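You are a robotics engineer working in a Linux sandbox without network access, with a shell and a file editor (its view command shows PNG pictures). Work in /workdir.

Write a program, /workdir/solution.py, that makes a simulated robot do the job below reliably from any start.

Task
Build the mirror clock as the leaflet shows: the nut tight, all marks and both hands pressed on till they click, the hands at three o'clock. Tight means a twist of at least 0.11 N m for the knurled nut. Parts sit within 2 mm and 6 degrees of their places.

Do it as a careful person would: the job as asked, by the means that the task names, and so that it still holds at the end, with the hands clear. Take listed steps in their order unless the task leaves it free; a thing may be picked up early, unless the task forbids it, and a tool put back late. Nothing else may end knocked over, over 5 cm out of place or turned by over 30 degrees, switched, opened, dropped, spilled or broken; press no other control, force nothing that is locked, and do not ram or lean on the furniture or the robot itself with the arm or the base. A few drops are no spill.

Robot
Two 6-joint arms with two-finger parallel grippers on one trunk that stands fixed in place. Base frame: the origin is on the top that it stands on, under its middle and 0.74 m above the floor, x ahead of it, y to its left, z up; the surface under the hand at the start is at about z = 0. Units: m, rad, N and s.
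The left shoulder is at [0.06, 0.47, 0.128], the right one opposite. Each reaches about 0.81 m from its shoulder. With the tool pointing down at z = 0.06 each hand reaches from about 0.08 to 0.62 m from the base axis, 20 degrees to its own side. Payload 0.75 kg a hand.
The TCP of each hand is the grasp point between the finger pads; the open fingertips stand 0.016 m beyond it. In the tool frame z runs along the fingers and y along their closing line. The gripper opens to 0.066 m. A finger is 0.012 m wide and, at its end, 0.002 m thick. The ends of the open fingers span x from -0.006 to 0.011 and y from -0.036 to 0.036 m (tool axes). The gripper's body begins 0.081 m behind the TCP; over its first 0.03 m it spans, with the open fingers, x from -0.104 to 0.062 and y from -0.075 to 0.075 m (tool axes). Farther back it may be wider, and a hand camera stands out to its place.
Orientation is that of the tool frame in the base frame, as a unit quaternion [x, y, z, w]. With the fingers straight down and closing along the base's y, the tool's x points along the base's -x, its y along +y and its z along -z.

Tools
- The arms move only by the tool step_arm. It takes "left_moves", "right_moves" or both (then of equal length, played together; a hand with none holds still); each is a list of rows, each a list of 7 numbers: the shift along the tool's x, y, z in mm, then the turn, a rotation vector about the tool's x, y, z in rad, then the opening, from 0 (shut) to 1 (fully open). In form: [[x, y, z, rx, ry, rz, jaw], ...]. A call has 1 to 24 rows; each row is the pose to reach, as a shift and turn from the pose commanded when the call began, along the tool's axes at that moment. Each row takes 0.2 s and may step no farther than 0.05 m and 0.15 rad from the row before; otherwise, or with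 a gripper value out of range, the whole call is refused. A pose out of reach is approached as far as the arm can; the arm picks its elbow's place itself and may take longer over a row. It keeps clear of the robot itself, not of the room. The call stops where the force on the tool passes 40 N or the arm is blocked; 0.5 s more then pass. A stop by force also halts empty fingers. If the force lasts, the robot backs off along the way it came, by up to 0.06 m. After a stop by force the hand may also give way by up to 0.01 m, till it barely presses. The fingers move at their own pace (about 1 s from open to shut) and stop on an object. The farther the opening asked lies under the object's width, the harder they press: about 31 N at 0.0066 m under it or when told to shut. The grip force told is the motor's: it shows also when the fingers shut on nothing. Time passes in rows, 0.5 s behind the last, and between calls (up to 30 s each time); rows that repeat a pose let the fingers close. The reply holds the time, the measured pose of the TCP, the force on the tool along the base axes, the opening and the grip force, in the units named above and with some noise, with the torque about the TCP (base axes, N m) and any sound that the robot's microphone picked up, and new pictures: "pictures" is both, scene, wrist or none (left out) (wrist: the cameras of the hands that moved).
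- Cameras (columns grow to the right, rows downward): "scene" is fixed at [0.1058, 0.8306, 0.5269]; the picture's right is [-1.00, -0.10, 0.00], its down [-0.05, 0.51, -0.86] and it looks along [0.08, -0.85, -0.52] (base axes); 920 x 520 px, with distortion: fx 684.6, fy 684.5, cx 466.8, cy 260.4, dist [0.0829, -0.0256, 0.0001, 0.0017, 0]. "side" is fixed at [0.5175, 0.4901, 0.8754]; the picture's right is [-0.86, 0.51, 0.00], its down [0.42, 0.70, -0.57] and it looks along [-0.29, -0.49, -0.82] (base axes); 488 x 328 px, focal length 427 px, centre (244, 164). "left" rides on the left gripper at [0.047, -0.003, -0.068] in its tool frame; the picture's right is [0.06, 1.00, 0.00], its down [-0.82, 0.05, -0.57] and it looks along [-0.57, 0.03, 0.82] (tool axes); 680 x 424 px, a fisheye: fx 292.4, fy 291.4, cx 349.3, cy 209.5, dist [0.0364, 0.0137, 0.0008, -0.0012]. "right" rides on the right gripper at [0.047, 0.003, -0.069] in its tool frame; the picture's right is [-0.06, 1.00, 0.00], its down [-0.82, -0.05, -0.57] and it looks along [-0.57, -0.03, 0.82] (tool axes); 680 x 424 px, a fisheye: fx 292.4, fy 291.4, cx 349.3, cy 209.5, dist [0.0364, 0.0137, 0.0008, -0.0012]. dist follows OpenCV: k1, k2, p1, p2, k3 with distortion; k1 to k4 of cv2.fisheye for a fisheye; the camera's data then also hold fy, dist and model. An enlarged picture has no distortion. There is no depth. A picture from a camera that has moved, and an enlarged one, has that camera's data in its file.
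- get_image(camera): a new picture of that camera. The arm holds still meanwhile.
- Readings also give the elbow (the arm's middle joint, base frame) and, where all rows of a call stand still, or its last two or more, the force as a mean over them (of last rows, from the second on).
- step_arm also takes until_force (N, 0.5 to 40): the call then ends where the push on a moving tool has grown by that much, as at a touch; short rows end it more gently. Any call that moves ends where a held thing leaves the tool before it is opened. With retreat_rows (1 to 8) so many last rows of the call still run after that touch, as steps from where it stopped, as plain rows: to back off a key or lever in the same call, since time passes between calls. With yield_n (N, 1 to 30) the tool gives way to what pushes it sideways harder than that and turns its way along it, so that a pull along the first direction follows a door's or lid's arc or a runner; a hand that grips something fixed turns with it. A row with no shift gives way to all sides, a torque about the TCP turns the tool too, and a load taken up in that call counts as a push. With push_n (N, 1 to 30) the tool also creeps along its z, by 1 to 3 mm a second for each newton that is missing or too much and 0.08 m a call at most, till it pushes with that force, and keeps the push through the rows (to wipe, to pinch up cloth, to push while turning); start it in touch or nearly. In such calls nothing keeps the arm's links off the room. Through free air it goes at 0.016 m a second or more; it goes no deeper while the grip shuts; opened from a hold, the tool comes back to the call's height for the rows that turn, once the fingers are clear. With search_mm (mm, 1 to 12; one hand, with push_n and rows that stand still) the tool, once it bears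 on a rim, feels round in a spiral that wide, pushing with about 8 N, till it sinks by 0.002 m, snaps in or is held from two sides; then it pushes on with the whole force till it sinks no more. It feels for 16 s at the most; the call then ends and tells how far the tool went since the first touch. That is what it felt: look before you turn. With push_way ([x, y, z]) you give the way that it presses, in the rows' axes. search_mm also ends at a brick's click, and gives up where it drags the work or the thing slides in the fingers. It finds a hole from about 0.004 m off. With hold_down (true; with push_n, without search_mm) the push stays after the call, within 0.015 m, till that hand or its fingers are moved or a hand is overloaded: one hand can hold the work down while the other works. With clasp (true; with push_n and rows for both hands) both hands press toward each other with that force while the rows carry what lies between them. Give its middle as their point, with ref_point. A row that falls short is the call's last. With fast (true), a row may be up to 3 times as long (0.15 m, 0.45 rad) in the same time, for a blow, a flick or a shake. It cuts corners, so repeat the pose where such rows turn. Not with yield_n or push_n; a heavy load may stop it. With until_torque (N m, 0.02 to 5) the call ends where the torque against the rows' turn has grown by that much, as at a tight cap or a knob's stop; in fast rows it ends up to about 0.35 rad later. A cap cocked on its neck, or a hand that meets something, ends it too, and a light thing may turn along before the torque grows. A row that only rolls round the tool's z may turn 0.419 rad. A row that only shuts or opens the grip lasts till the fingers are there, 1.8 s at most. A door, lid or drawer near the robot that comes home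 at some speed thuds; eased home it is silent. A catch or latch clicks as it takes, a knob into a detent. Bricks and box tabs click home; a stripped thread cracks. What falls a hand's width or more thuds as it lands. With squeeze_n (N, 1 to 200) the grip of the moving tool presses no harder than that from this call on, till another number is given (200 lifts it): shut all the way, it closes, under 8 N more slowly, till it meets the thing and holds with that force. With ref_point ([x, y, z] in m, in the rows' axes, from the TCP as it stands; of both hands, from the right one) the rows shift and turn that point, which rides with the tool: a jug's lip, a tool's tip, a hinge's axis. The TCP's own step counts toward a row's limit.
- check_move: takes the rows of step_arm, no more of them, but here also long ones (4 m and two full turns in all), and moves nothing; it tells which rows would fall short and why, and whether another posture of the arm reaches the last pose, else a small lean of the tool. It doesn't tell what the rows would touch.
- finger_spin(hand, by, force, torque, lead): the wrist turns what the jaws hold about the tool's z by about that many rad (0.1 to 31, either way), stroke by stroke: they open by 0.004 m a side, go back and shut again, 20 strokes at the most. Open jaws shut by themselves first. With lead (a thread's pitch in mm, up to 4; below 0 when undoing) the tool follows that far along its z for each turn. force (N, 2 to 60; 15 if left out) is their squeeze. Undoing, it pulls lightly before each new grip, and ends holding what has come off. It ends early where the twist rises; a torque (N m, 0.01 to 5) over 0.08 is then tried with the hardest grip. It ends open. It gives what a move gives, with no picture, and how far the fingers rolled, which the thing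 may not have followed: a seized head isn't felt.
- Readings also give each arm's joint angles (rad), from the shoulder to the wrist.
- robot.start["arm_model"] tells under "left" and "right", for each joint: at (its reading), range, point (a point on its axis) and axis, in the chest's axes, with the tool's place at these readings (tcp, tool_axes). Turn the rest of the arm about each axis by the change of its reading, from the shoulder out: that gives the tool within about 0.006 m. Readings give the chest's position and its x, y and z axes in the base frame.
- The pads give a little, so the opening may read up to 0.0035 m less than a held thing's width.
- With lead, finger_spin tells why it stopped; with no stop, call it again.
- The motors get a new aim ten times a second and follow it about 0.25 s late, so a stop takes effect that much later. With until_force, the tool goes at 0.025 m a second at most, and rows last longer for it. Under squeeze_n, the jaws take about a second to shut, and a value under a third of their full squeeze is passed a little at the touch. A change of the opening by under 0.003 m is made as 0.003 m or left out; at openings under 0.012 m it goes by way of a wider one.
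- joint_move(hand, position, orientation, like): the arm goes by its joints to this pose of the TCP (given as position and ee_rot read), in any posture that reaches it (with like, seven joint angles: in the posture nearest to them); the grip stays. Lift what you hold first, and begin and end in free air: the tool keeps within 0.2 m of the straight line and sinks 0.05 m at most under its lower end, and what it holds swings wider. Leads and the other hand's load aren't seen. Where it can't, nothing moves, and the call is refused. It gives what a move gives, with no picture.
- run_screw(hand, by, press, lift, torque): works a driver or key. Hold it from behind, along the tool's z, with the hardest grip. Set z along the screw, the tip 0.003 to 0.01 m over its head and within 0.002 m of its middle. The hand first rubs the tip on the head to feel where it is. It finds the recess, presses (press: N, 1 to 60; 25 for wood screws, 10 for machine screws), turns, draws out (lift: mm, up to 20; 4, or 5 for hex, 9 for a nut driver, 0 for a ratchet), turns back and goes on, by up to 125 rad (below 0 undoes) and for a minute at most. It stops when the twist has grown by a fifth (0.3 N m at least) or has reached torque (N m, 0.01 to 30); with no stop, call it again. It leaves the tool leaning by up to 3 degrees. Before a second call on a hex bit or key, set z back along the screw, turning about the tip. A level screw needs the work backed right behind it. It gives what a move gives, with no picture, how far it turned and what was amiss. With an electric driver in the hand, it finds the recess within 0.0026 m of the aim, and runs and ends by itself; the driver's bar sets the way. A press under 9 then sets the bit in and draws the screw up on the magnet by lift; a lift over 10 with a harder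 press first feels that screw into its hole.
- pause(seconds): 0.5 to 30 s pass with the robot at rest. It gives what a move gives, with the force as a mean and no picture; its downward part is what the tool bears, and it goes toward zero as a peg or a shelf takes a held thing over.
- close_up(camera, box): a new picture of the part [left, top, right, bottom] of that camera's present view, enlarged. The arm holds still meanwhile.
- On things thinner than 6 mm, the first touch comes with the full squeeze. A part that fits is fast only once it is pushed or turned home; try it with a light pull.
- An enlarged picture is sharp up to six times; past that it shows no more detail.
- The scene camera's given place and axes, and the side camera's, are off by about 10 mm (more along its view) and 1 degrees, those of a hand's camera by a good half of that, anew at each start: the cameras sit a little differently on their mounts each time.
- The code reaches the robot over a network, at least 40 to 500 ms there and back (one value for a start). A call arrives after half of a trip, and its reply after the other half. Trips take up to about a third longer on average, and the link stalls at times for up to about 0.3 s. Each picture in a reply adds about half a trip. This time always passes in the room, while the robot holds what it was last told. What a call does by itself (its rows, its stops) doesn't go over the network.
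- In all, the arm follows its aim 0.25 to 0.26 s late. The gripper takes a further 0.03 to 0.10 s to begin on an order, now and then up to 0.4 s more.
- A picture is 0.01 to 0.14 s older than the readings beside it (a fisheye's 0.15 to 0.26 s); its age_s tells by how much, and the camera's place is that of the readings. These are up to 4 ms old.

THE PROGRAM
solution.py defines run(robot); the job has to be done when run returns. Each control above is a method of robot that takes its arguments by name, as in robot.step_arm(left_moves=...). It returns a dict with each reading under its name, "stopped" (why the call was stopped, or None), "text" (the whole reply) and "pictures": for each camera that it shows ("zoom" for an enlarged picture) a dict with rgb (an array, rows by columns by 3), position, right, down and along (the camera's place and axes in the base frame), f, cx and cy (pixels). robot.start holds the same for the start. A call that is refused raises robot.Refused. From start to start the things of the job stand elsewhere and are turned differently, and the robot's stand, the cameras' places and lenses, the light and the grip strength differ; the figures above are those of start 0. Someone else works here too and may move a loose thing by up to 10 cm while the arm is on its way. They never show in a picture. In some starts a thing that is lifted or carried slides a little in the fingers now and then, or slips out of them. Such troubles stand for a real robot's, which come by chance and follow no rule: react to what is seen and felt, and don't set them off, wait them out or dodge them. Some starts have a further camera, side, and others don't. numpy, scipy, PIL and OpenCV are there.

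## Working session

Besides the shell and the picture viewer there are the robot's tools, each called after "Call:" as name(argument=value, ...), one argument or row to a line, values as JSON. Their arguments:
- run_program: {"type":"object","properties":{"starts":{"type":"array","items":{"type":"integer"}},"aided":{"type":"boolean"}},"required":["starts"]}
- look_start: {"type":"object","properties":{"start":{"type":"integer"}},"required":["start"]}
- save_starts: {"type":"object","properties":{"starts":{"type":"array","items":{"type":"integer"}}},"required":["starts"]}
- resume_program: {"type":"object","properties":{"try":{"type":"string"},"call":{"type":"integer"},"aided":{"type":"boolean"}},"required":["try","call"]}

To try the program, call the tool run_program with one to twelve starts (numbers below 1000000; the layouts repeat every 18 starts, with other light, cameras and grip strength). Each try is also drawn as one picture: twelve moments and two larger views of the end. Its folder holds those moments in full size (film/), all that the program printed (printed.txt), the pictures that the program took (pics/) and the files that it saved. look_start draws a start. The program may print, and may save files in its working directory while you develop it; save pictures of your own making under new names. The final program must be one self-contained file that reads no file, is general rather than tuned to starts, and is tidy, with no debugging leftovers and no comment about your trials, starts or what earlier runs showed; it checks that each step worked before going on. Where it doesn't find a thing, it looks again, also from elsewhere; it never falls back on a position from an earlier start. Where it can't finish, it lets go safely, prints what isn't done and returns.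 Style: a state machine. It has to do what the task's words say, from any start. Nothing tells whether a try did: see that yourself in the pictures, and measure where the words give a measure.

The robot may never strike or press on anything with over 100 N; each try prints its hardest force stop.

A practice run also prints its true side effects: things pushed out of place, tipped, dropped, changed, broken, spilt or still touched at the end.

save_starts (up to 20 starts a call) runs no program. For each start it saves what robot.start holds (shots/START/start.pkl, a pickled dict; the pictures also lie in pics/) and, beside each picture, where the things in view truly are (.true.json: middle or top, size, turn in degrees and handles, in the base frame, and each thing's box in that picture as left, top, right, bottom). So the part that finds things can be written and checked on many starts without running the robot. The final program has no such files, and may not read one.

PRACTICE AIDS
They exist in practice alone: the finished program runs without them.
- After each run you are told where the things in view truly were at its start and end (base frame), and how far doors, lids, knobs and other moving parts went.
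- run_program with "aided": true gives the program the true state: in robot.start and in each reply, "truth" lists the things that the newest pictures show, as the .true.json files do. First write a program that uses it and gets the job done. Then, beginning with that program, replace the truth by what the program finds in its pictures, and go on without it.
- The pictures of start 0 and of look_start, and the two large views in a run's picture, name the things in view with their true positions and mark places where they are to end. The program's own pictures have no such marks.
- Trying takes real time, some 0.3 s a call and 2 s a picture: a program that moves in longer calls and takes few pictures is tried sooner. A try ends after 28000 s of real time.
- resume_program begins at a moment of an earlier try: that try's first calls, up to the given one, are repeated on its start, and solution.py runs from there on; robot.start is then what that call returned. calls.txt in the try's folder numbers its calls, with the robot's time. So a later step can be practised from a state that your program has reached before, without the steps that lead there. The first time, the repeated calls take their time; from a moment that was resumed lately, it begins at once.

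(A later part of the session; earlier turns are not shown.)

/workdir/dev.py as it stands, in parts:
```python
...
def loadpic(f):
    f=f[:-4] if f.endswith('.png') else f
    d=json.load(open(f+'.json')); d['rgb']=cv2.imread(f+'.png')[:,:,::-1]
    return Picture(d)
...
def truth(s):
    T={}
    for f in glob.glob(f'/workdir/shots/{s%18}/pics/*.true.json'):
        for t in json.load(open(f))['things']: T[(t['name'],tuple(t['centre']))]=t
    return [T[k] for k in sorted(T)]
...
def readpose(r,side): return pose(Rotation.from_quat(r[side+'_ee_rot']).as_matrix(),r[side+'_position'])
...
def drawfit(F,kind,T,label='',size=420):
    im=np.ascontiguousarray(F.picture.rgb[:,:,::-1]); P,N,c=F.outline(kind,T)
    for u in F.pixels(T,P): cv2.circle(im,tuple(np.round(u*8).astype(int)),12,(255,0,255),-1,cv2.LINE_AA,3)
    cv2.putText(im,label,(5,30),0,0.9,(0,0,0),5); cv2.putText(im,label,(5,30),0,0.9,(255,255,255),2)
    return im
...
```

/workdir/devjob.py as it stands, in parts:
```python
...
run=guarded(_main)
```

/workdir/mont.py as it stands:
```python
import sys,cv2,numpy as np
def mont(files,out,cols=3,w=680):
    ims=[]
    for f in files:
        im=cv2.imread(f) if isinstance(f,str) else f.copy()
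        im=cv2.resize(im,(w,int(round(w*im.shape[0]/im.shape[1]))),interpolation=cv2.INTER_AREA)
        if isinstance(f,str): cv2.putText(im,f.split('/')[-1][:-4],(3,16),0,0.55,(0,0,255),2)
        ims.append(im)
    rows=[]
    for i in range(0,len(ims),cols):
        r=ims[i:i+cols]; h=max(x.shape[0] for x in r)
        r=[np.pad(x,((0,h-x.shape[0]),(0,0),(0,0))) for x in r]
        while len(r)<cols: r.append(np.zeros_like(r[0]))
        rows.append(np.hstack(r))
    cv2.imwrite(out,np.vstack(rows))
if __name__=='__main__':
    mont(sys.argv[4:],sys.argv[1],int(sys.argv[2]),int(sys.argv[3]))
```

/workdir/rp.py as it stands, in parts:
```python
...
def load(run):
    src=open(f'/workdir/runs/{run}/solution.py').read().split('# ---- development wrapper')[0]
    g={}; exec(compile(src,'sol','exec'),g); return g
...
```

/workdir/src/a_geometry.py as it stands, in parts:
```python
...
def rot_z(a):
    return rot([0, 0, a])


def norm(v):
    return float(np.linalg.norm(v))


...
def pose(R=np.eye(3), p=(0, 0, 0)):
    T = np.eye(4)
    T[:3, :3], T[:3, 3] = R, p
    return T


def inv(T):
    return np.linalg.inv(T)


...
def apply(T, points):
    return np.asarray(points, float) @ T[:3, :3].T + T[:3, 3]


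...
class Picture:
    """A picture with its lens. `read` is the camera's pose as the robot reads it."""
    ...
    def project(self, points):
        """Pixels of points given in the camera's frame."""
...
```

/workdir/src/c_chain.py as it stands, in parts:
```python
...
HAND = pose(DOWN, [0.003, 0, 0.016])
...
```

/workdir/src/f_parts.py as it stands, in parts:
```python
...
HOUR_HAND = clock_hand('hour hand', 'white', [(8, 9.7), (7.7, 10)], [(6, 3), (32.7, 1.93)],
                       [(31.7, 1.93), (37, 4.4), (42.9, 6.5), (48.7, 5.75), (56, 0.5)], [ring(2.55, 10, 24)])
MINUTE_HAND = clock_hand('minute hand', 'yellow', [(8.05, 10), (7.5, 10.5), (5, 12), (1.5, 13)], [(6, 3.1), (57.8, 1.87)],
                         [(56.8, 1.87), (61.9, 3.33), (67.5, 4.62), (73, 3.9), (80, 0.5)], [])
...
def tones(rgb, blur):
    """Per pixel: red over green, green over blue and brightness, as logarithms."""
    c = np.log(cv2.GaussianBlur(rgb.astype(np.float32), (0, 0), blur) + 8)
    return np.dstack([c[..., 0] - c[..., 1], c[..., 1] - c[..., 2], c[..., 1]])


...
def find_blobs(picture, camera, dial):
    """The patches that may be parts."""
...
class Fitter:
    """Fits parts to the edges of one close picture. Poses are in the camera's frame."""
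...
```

```bash
cd /workdir && cat > t31.py <<'EOF'
from dev import *
V=pickle.load(open('my/views_012_start15.pkl','rb'))
ims=[]
for v in V:
    if v['zoom'] or v['dial'] is None: continue
    p=loadpic(v['file'])
    B=[b for b in find_blobs(p,v['cam'],v['dial']) if b.colour=='white' and b.whole and b.distance<0.48 and -0.1<b.place[0]<v['dial'][0,3]+0.21 and not (0.09<b.off_axis<0.13 and b.area<300e-6)]
    for b in B:
        c=b.contour.mean(0).astype(int); im=np.ascontiguousarray(p.rgb[:,:,::-1]); cv2.polylines(im,[b.contour.astype(np.int32)],True,(0,0,255),1)
        im=cv2.copyMakeBorder(im,60,60,60,60,cv2.BORDER_CONSTANT)[c[1]:c[1]+120,c[0]:c[0]+120]; im=cv2.resize(im,(200,200))
        cv2.putText(im,f"{v['n']} {np.round(b.place[:2]*1000).astype(int)}",(2,14),0,0.45,(0,255,255),1); ims.append(im)
print(len(ims))
ims+= [0*ims[0]]*(-len(ims)%8)
cv2.imwrite('my/a.png',np.vstack([np.hstack(ims[i:i+8]) for i in range(0,len(ims),8)]))
EOF
python3 t31.py
```

```text
87
```

View /workdir/my/a.png

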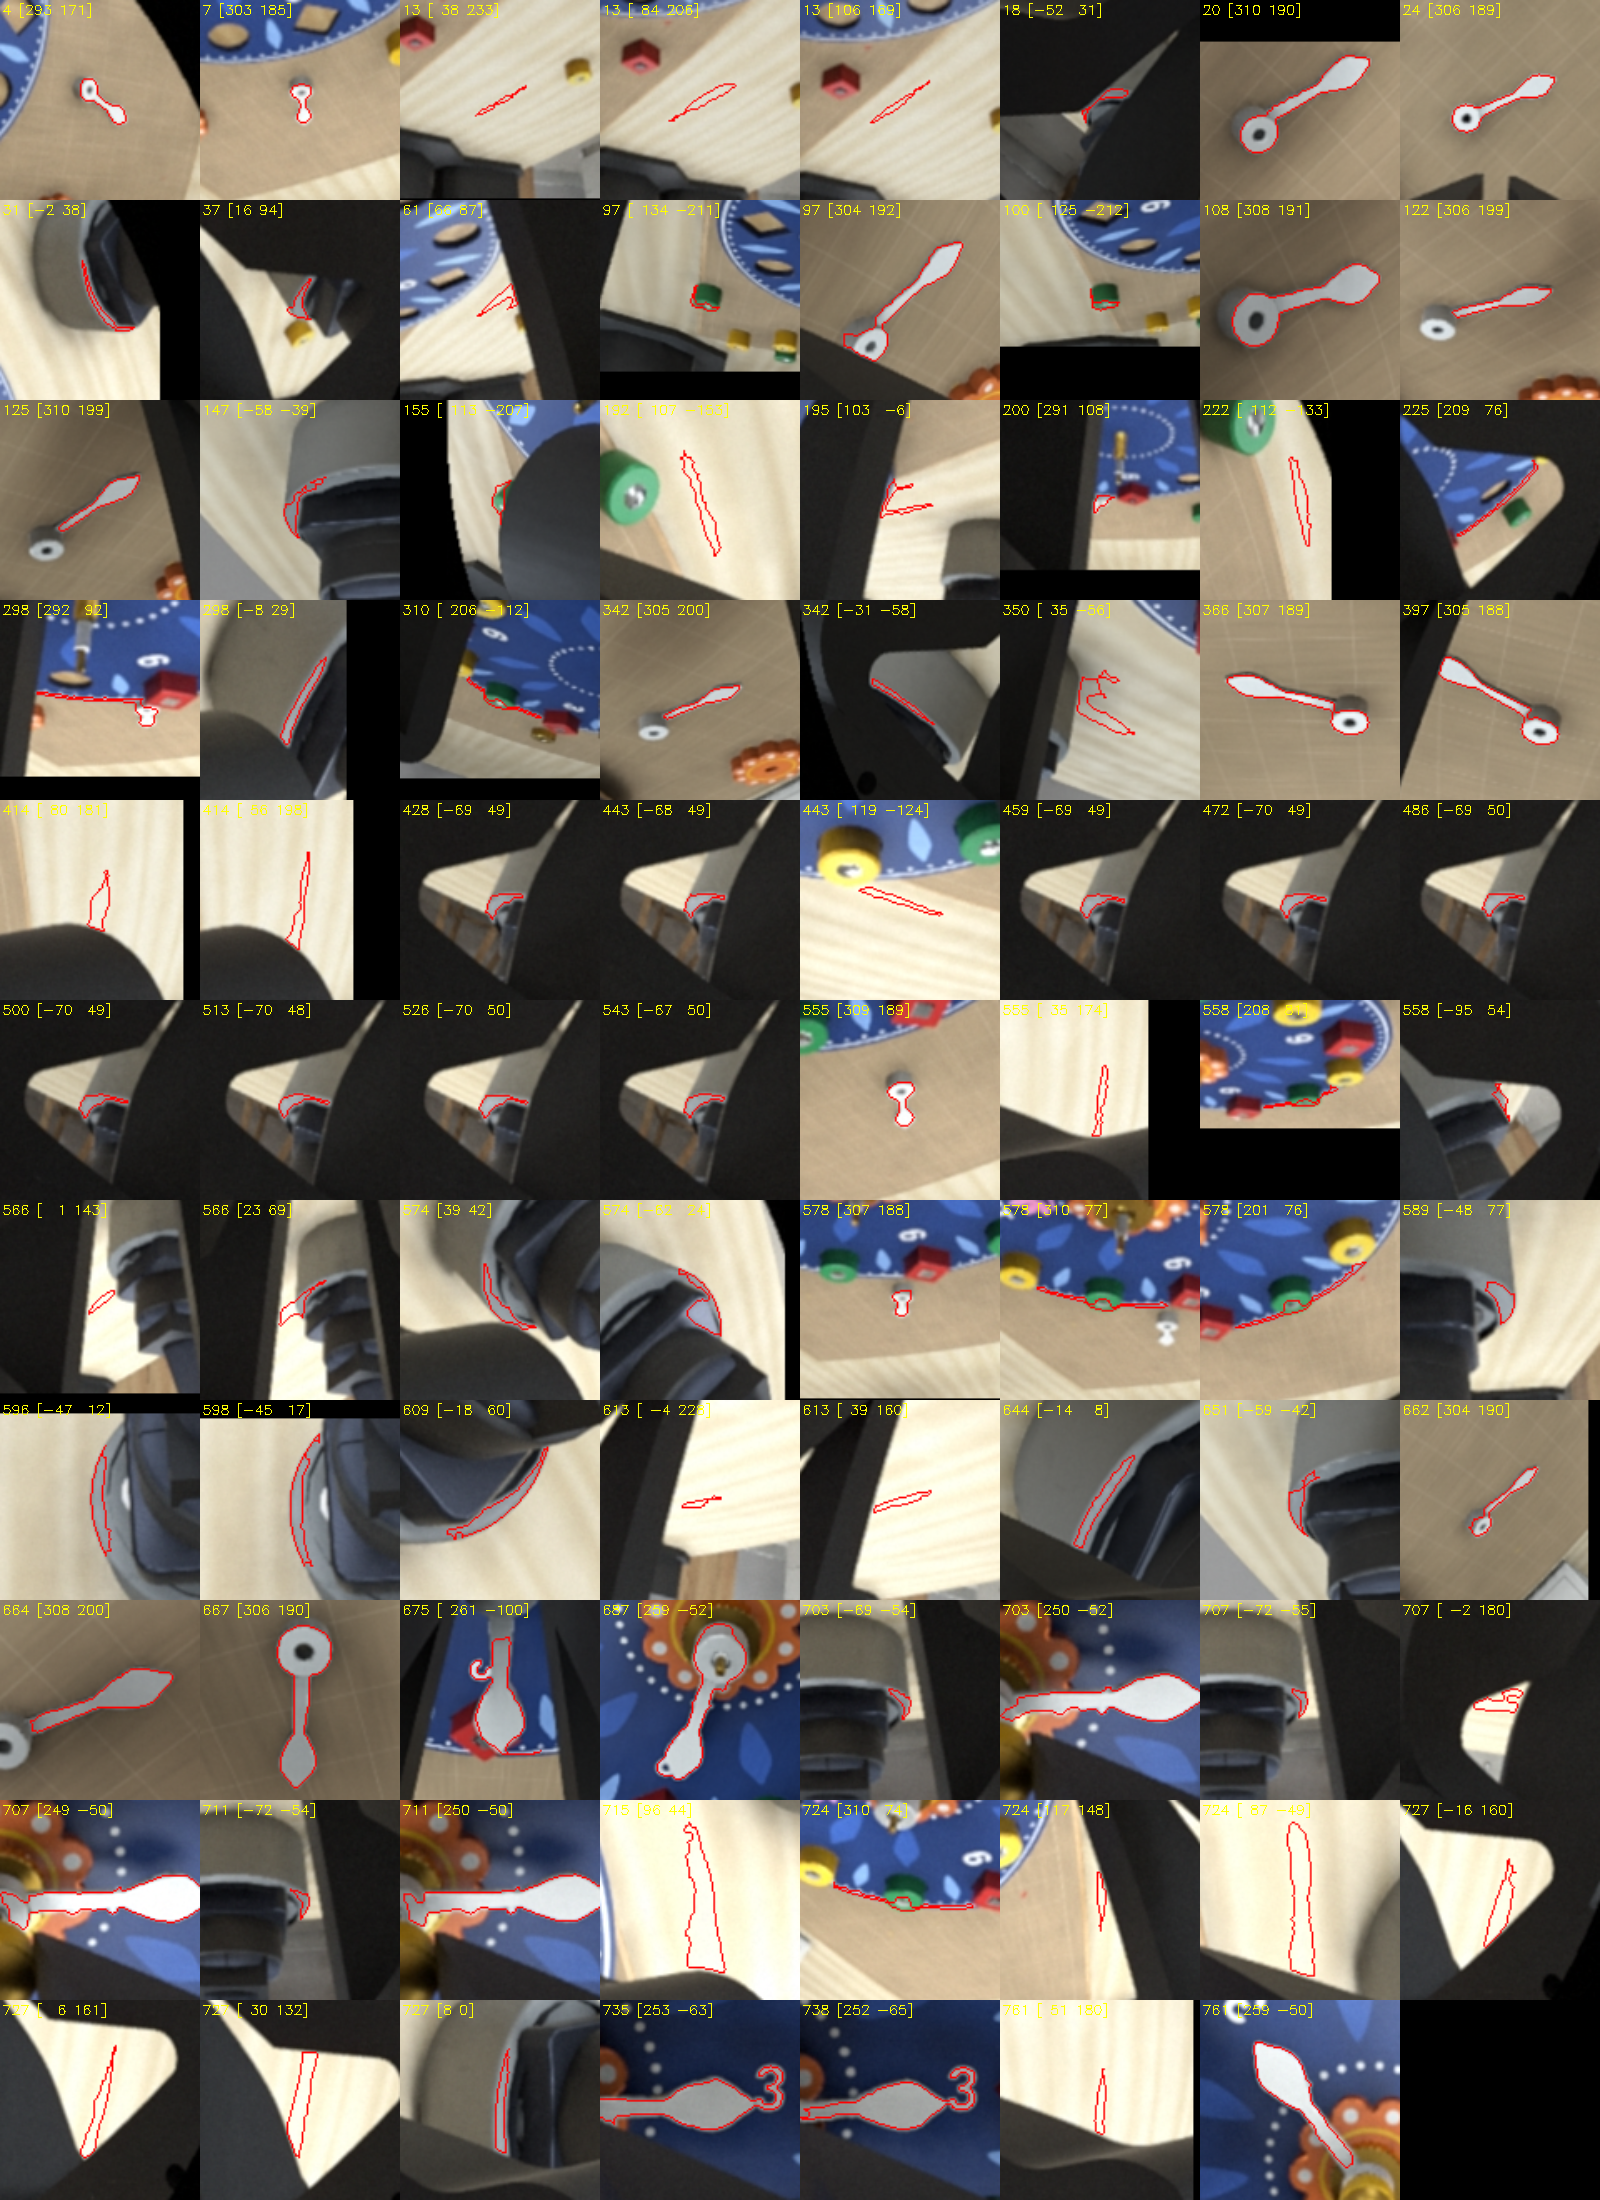

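```bash
cd /workdir && cat > t32.py <<'EOF'
from dev import *
V=pickle.load(open('my/views_012_start15.pkl','rb'))
ims=[]
for v in V:
    if v['n'] in(676,688,704,716,736,762):
        p=loadpic(v['file']); k=HOUR_HAND if v['n']<690 else MINUTE_HAND
        F=Fitter(p,v['mount'],v['width'])
        T=inv(v['cam'])@v['hand']@v['held'] if v['held'] is not None else inv(v['cam'])@v['dial']@pose(rot_z(-np.pi/2*(k is HOUR_HAND)),[0,0,0.021 if k is HOUR_HAND else 0.0315])
        im=drawfit(F,k,T,str(v['n'])); print(im.shape,p.f); ims.append(cv2.resize(im,(520,520)))
cv2.imwrite('my/a.png',np.vstack([np.hstack(ims[i:i+3]) for i in range(0,len(ims),3)]))
EOF
python3 t32.py
```

```text
(680, 680, 3) [758.8 758.8]
(680, 680, 3) [1161. 1161.]
(680, 680, 3) [337.4 337.4]
(680, 680, 3) [337.4 337.4]
(680, 680, 3) [384.8 384.8]
(680, 680, 3) [805.7 805.7]
```

View /workdir/my/a.png

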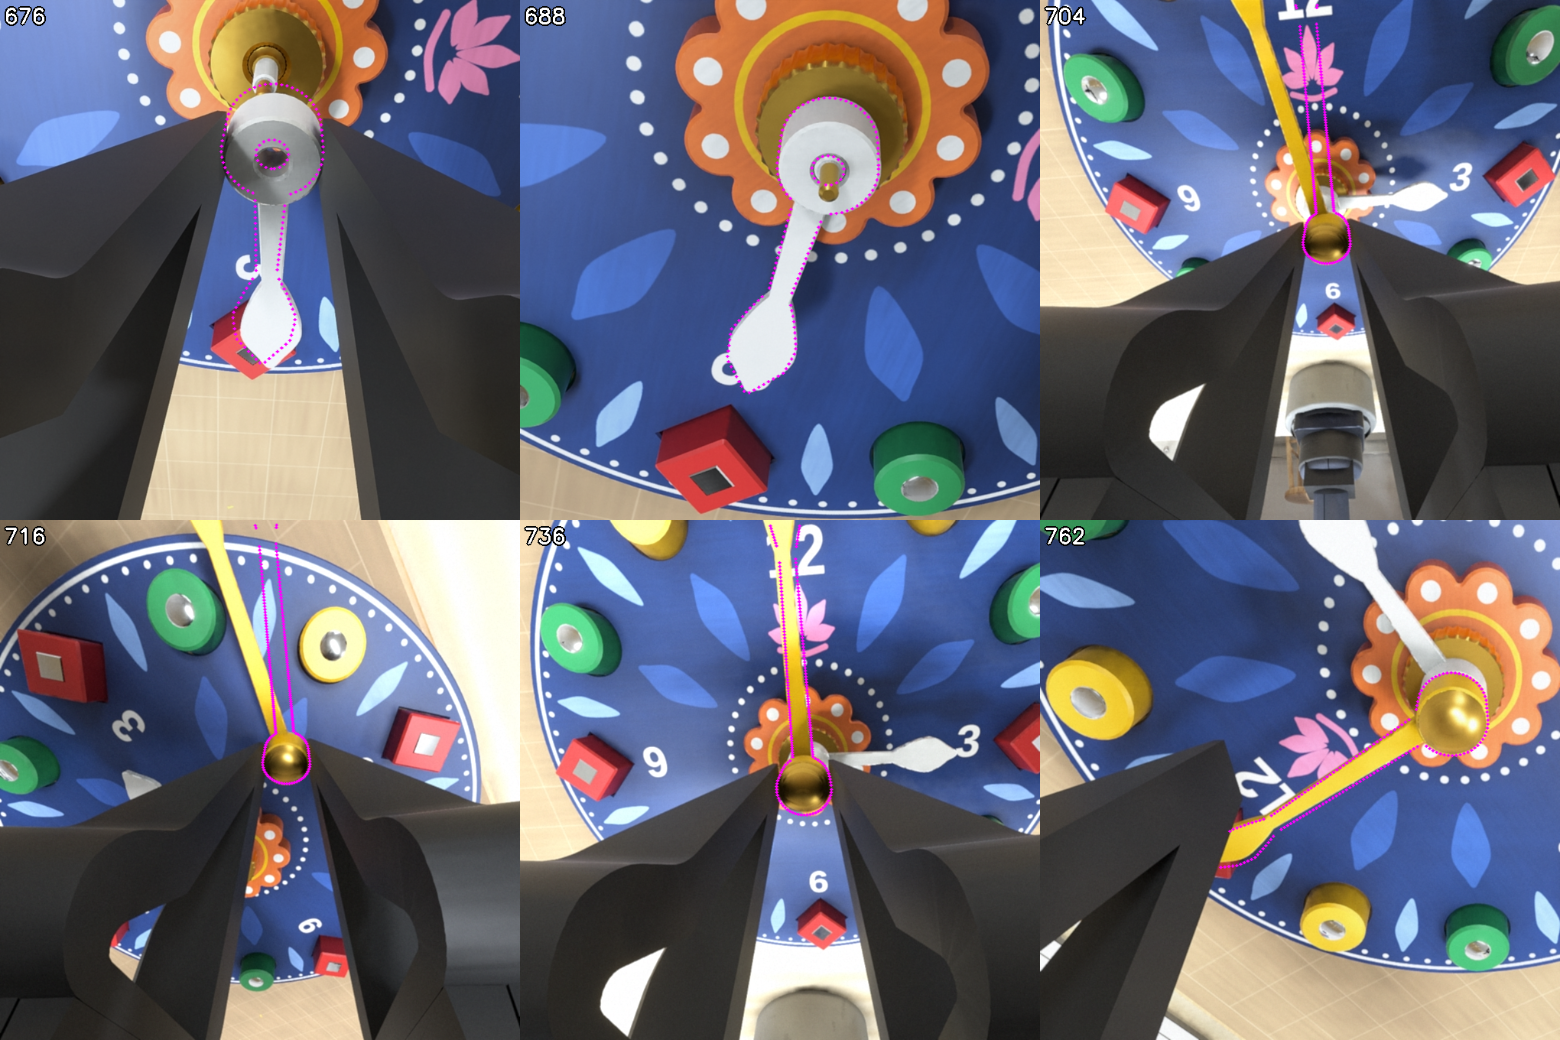

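```bash
cd /workdir && ls runs/012_start15/film; cat > t33.py <<'EOF'
from dev import *
ims=[]
for s,cam,side in((0,'scene','left'),(0,'side','left'),(3,'scene','left'),(0,'side','right'),(0,'scene','right'),(5,'scene','left')):
    st=pickle.load(open(f'shots/{s}/start.pkl','rb'))
    if cam not in st['pictures']: continue
    p=Picture(st['pictures'][cam]); H=readpose(st,side)@HAND
    u=p.project(apply(inv(p.read)@H,[[0,0,0.11]]))[0]; d=norm(apply(inv(p.read)@H,[0,0,0.11])); h=int(0.17*p.f[0]/d)
    im=cv2.copyMakeBorder(np.ascontiguousarray(p.rgb[:,:,::-1]),300,300,300,300,cv2.BORDER_CONSTANT); c=u.astype(int)+300
    im=cv2.resize(im[c[1]-h:c[1]+h,c[0]-h:c[0]+h],(520,520),interpolation=cv2.INTER_CUBIC)
    im=(255*(im/255.)**0.55).astype(np.uint8)
    for z in(0.097,0.127):
        P=np.array([[-0.059,-0.075,z],[0.107,-0.075,z],[0.107,0.075,z],[-0.059,0.075,z]])
        q=(p.project(apply(inv(p.read)@H,P))-u)*260/h+260; cv2.polylines(im,[q.astype(np.int32)],True,(0,0,255),1)
    ims.append(im)
ims+= [0*ims[0]]*(-len(ims)%3)
cv2.imwrite('my/a.png',np.vstack([np.hstack(ims[i:i+3]) for i in range(0,len(ims),3)]))
EOF
python3 t33.py
```

```text
00_0s.png
01_41s.png
02_95s.png
03_136s.png
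04_199s.png
05_278s.png
06_434s.png
07_597s.png
08_749s.png
09_876s.png
10_1081s.png
11_1261s.png
```

View /workdir/my/a.png

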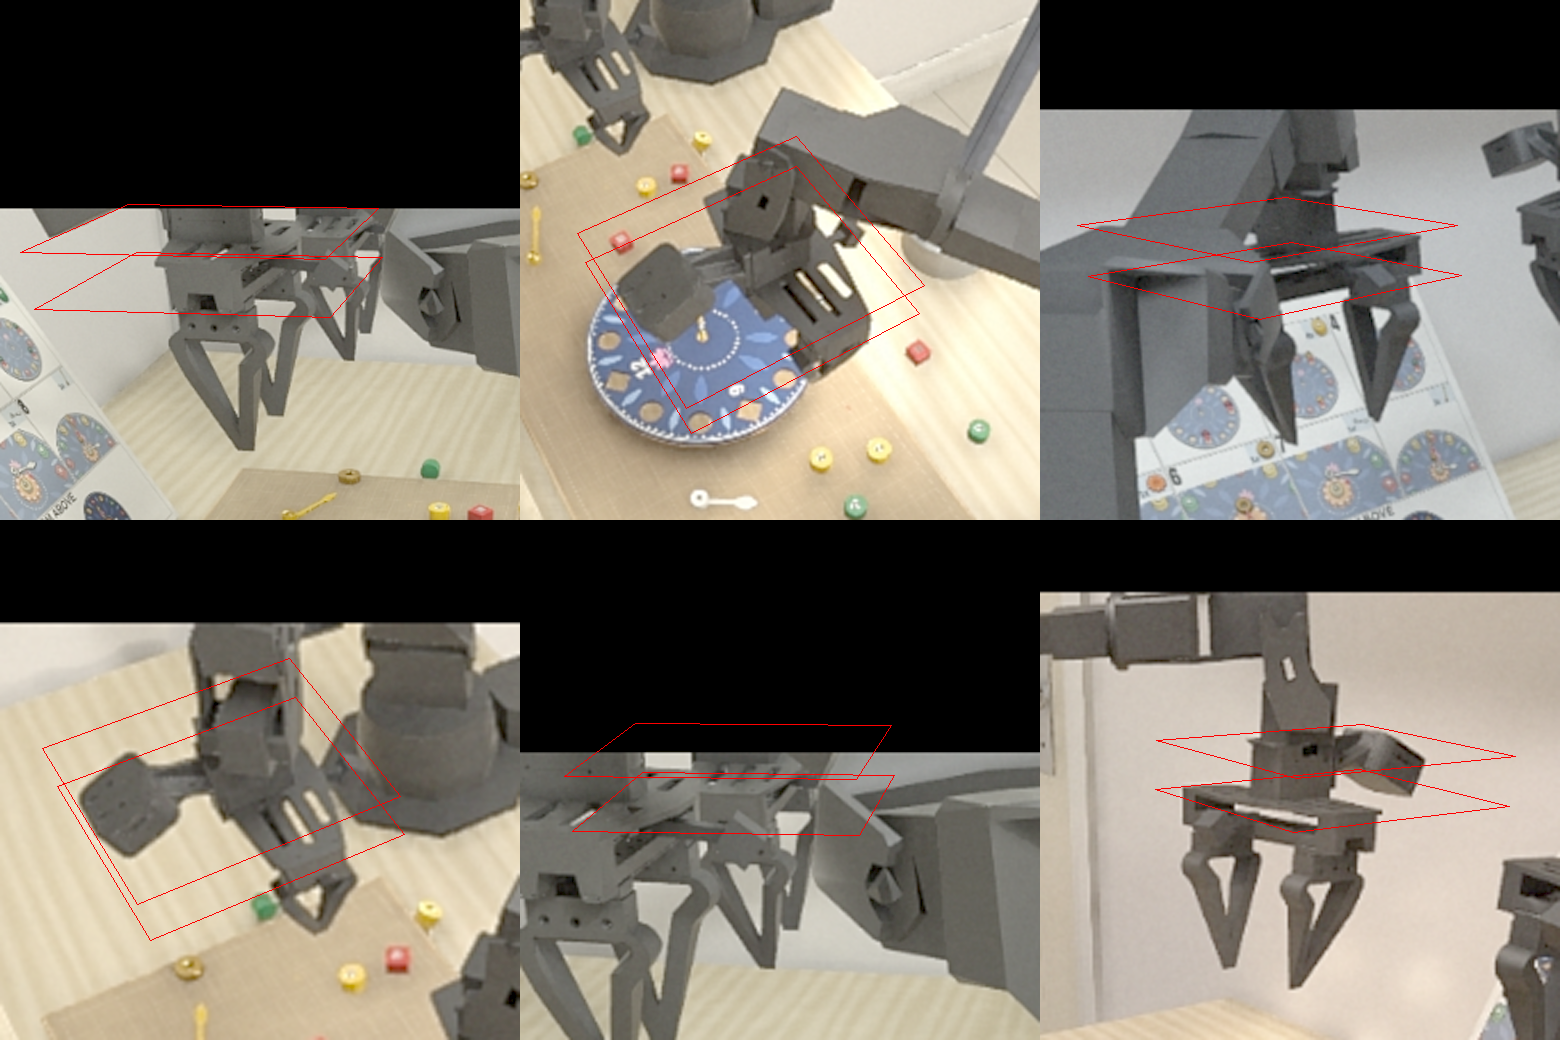

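```bash
cd /workdir && cat > t34.py <<'EOF'
from dev import *
T=truth(4)
for t in T[:4]: print(t)
for s in range(18):
    T=truth(s); print(s,len(T),' | '.join(f"{t['name'][:4]} {np.round(np.array(t['centre'])*1000).astype(int).tolist()}" for t in T if t['name'] in('hour hand','minute hand','knurled nut','centre rosette') or 'clock' in t['name'] or 'dial' in t['name']))
EOF
python3 t34.py
```

```text
{'name': 'centre rosette', 'centre': [0.403, 0.262, 0.013], 'size': [0.052, 0.055, 0.01], 'yaw': 17.0, 'tilt': 0, 'foot_top_z': [0.008, 0.018], 'box': [452, 138, 501, 182]}
{'name': 'green round mark', 'centre': [0.185, 0.239, 0.016], 'size': [0.022, 0.022, 0.016], 'yaw': -43.0, 'tilt': 0, 'foot_top_z': [0.008, 0.024], 'box': [476, -63, 516, -28]}
{'name': 'green round mark', 'centre': [0.246, -0.235, 0.016], 'size': [0.022, 0.022, 0.016], 'yaw': -163.0, 'tilt': 0, 'foot_top_z': [0.008, 0.024], 'box': [40, 15, 72, 51]}
{'name': 'green round mark', 'centre': [0.262, 0.215, 0.016], 'size': [0.022, 0.022, 0.016], 'yaw': -163.0, 'tilt': 0, 'foot_top_z': [0.008, 0.024], 'box': [447, 12, 479, 40]}
0 16 cent [378, 243, 13] | hour [372, 149, 13] | knur [374, -329, 13] | minu [399, -248, 15]
1 16 cent [285, 342, 11] | hour [293, 155, 13] | knur [229, -348, 13] | minu [308, -191, 15]
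2 16 cent [375, 244, 13] | hour [297, 193, 13] | knur [318, -265, 13] | minu [388, -183, 15]
3 16 cent [306, 305, 13] | hour [299, 163, 13] | knur [285, -280, 13] | minu [346, -235, 15]
4 16 cent [403, 262, 13] | hour [404, 152, 13] | knur [381, -365, 13] | minu [415, -286, 15]
5 16 cent [352, 383, 12] | hour [385, 239, 13] | knur [320, -308, 9] | minu [414, -163, 15]
6 16 cent [368, 317, 5] | hour [378, 136, 13] | knur [335, -330, 13] | minu [410, -257, 15]
7 16 cent [324, 349, 10] | hour [300, 180, 13] | knur [313, -312, 13] | minu [388, -211, 15]
8 16 cent [431, 294, 13] | hour [335, 225, 13] | knur [313, -256, 13] | minu [389, -141, 15]
9 16 cent [429, 350, 13] | hour [344, 229, 13] | knur [325, -195, 13] | minu [396, -185, 15]
10 16 cent [311, 328, 13] | hour [261, 162, 13] | knur [285, -280, 13] | minu [381, -241, 15]
11 16 cent [427, 195, 13] | hour [325, 81, 13] | knur [334, -453, 11] | minu [396, -335, 15]
12 16 cent [289, 242, 13] | hour [292, 159, 13] | knur [245, -347, 13] | minu [294, -207, 15]
13 16 cent [421, 207, 13] | hour [410, 120, 13] | knur [348, -293, 13] | minu [396, -285, 15]
14 16 cent [437, 287, 13] | hour [358, 241, 13] | knur [355, -271, 13] | minu [422, -137, 15]
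15 16 cent [405, 161, 13] | hour [308, 191, 13] | knur [275, -264, 13] | minu [346, -235, 15]
16 16 cent [399, 217, 13] | hour [328, 198, 13] | knur [263, -257, 13] | minu [346, -235, 15]
17 16 cent [336, 301, 13] | hour [351, 195, 13] | knur [292, -343, 13] | minu [346, -245, 15]
```

```bash
cd /workdir && cat > t35.py <<'EOF'
from dev import *
def feats(p,b):
    t=tones(p.rgb,0.6); m=np.zeros(t.shape[:2],np.uint8); cv2.fillPoly(m,[b.contour.astype(np.int32)],1)
    o=cv2.distanceTransform(1-m,cv2.DIST_L2,3); i=cv2.distanceTransform(m,cv2.DIST_L2,3)
    ins=np.median(t[i>=min(1.5,i.max())],0); out=t[(o>1.5)&(o<4)]
    d=np.linalg.norm(out-ins,axis=1)
    return np.r_[i.max()*b.distance/p.f[0]*1000, np.percentile(d,15), np.median(ins[2]-out[:,2]), np.median(out[:,0]+out[:,1]-ins[0]-ins[1]),b.area*1e6,b.area/b.length*1e3]
R=[]
for run in('012_start15','012_start12'):
  V=pickle.load(open(f'my/views_{run}.pkl','rb')); H=[t for t in truth(int(run[-2:])) if t['name']=='hour hand'][0]['centre']
  for v in V:
    if v['zoom'] or v['dial'] is None or v['n']>670: continue
    p=loadpic(v['file'])
    for b in find_blobs(p,v['cam'],v['dial']):
        if b.colour=='white' and b.whole and b.distance<0.48 and -0.1<b.place[0]<v['dial'][0,3]+0.21: R.append(np.r_[norm(b.place[:2]-H[:2])<0.02,feats(p,b),b.place[:2]*1000])
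for s in range(18):
    st=pickle.load(open(f'shots/{s}/start.pkl','rb')); H=[t for t in truth(s) if t['name']=='hour hand'][0]['centre']
    for side in('left','right'):
        p=Picture(st['pictures'][side])
        for b in find_blobs(p,p.read,pose(p=[5,0,0.036])):
            if b.colour=='white' and b.whole and b.distance<0.48 and -0.1<b.place[0]<0.46: R.append(np.r_[2*(norm(b.place[:2]-H[:2])<0.04),feats(p,b),b.place[:2]*1000])
R=np.array(R); np.set_printoptions(precision=2)
T=R[R[:,0]>0]; print(len(T),T.min(0),T.max(0)); print(T[np.argsort(T[:,2])][:8])
F=R[R[:,0]==0]; print(len(F)); print(F[(F[:,2]>0.12)&(F[:,1]>2.8)])
EOF
python3 t35.py
```

```text
43 [  1.     3.09   0.31   0.28   0.25 159.96   3.53 253.11  76.3 ] [  2.     8.56   0.59   0.64   0.48 600.81  10.01 414.12 248.49]
[[  1.     6.48   0.31   0.28   0.25 483.74   9.77 307.34 187.78]
 [  1.     6.44   0.36   0.36   0.27 428.3    8.34 303.24 185.05]
 [  2.     7.05   0.37   0.28   0.48 426.69   7.24 398.11 240.89]
 [  2.     6.97   0.38   0.48   0.26 280.65   4.61 340.1  225.37]
 [  1.     6.13   0.38   0.38   0.27 454.98   8.8  308.92 188.7 ]
 [  2.     6.97   0.38   0.52   0.31 273.76   4.92 359.86 141.78]
 [  2.     7.16   0.4    0.46   0.28 353.25   5.84 402.37 135.99]
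 [  1.     6.71   0.42   0.51   0.33 461.25   6.58 297.82 155.55]]
90
[[   0.      8.04    0.43    0.42    0.29  469.4     8.64  292.89  170.55]
 [   0.      4.      0.29    0.7     0.06  227.46    2.89  -52.12   31.1 ]
 [   0.      3.76    0.34    0.46    0.11  320.05    3.78   -2.14   38.09]
 [   0.      5.81    0.36    0.41    0.16  485.43    6.39   16.45   94.21]
 [   0.      3.53    0.34   -0.      0.2   359.59    6.23  134.1  -211.24]
 [   0.      4.4     0.38   -0.01    0.27  415.29    7.03  124.98 -212.03]
 [   0.      4.81    0.16    0.19    0.08  325.26    4.01  -57.88  -39.32]
 [   0.      4.94    0.44   -0.09    0.24  327.48    4.67  113.28 -206.78]
 [   0.      5.86    0.26    0.67    0.11  333.66    7.18  290.8   108.45]
 [   0.      3.74    0.3     0.61   -0.13  184.89    2.68  159.14  -78.38]
 [   0.      4.41    0.33    0.35    0.24  448.09    6.11  291.62   92.1 ]
 [   0.      3.65    0.34    0.66    0.02  369.53    7.05   -7.56   29.18]
 [   0.      3.61    0.27    0.13    0.29  404.01    6.05  205.98 -112.02]
 [   0.      3.78    0.21    0.53    0.07  577.45    9.34  -30.57  -58.37]
 [   0.      5.52    0.28    0.37    0.14  503.52    6.95  -69.37   49.38]
 [   0.      3.63    0.22    0.01    0.06  227.53    4.51  186.48  -90.52]
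 [   0.      5.5     0.29    0.38    0.14  513.99    7.11  -67.98   49.22]
 [   0.      3.6     0.22    0.02    0.06  246.27    4.92  186.79  -92.55]
 [   0.      5.5     0.27    0.39    0.13  521.9     7.26  -68.72   49.08]
 [   0.      3.9     0.22    0.02    0.07  229.94    4.67  184.38  -96.9 ]
 [   0.      5.49    0.28    0.42    0.13  510.16    6.73  -69.98   49.28]
 [   0.      3.76    0.23    0.04    0.05  221.55    4.62  187.04  -93.65]
 [   0.      6.22    0.28    0.39    0.15  525.      7.29  -69.16   49.86]
 [   0.      3.16    0.23    0.03    0.08  193.55    4.26  186.19  -94.09]
 [   0.      5.49    0.28    0.42    0.13  537.39    7.06  -69.76   49.49]
 [   0.      3.58    0.22    0.04    0.06  192.88    4.15  184.17  -97.67]
 [   0.      5.48    0.29    0.43    0.13  515.73    6.77  -70.21   48.  ]
 [   0.      3.45    0.23    0.01    0.05  201.62    4.32  185.14  -96.48]
 [   0.      5.5     0.29    0.4     0.13  538.36    7.24  -69.89   49.6 ]
 [   0.      4.29    0.22    0.01    0.08  221.98    4.76  186.84  -94.78]
 [   0.      5.46    0.28    0.37    0.13  502.3     7.14  -66.62   49.72]
 [   0.      3.47    0.39   -0.1     0.32  339.89    5.29  208.3    80.52]
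 [   0.      3.77    0.31    0.37    0.15  217.09    2.74  -94.53   53.8 ]
 [   0.      4.36    0.14    0.28    0.13  300.31    4.16   38.73   41.62]
 [   0.      9.1     0.31    0.18    0.19  496.33    7.95  -61.51   23.96]
 [   0.      3.96    0.26    0.02    0.23  356.      4.64  309.73   76.51]
 [   0.      4.01    0.33   -0.02    0.34  346.04    3.99  201.27   75.72]
 [   0.      5.22    0.2     0.19    0.05  482.02    7.18  -47.9    76.9 ]
 [   0.      3.67    0.27    0.09    0.15  207.13    3.49  -17.92   60.46]
 [   0.      2.82    0.16    0.3     0.05  265.52    5.64  -14.26    8.19]
 [   0.      4.69    0.19    0.18    0.07  334.08    4.38  -59.39  -42.26]
 [   0.      3.46    0.24    0.36    0.14  250.84    4.22   35.9    86.17]
 [   0.      2.95    0.48    0.68    0.3   376.17    6.75  156.49   67.14]
 [   0.      4.58    0.3     0.65    0.18  572.24    6.96    8.97 -105.93]
 [   0.      4.59    0.4     0.55    0.16  554.97    6.75   28.88  -73.9 ]
 [   0.      9.52    0.74    0.74   -0.69  522.57   11.22  383.09  -64.94]
 [   0.      6.03    0.35    0.38    0.39  274.85    5.86  431.18  205.88]
 [   0.      9.92    0.82    0.72   -0.78  560.69   12.21  309.1     8.45]
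 [   0.     10.74    0.64    0.62   -0.61  631.44   13.4   336.67    4.54]
 [   0.     11.15    0.83    0.77   -0.77  758.09   16.14  324.16  -21.96]]
```

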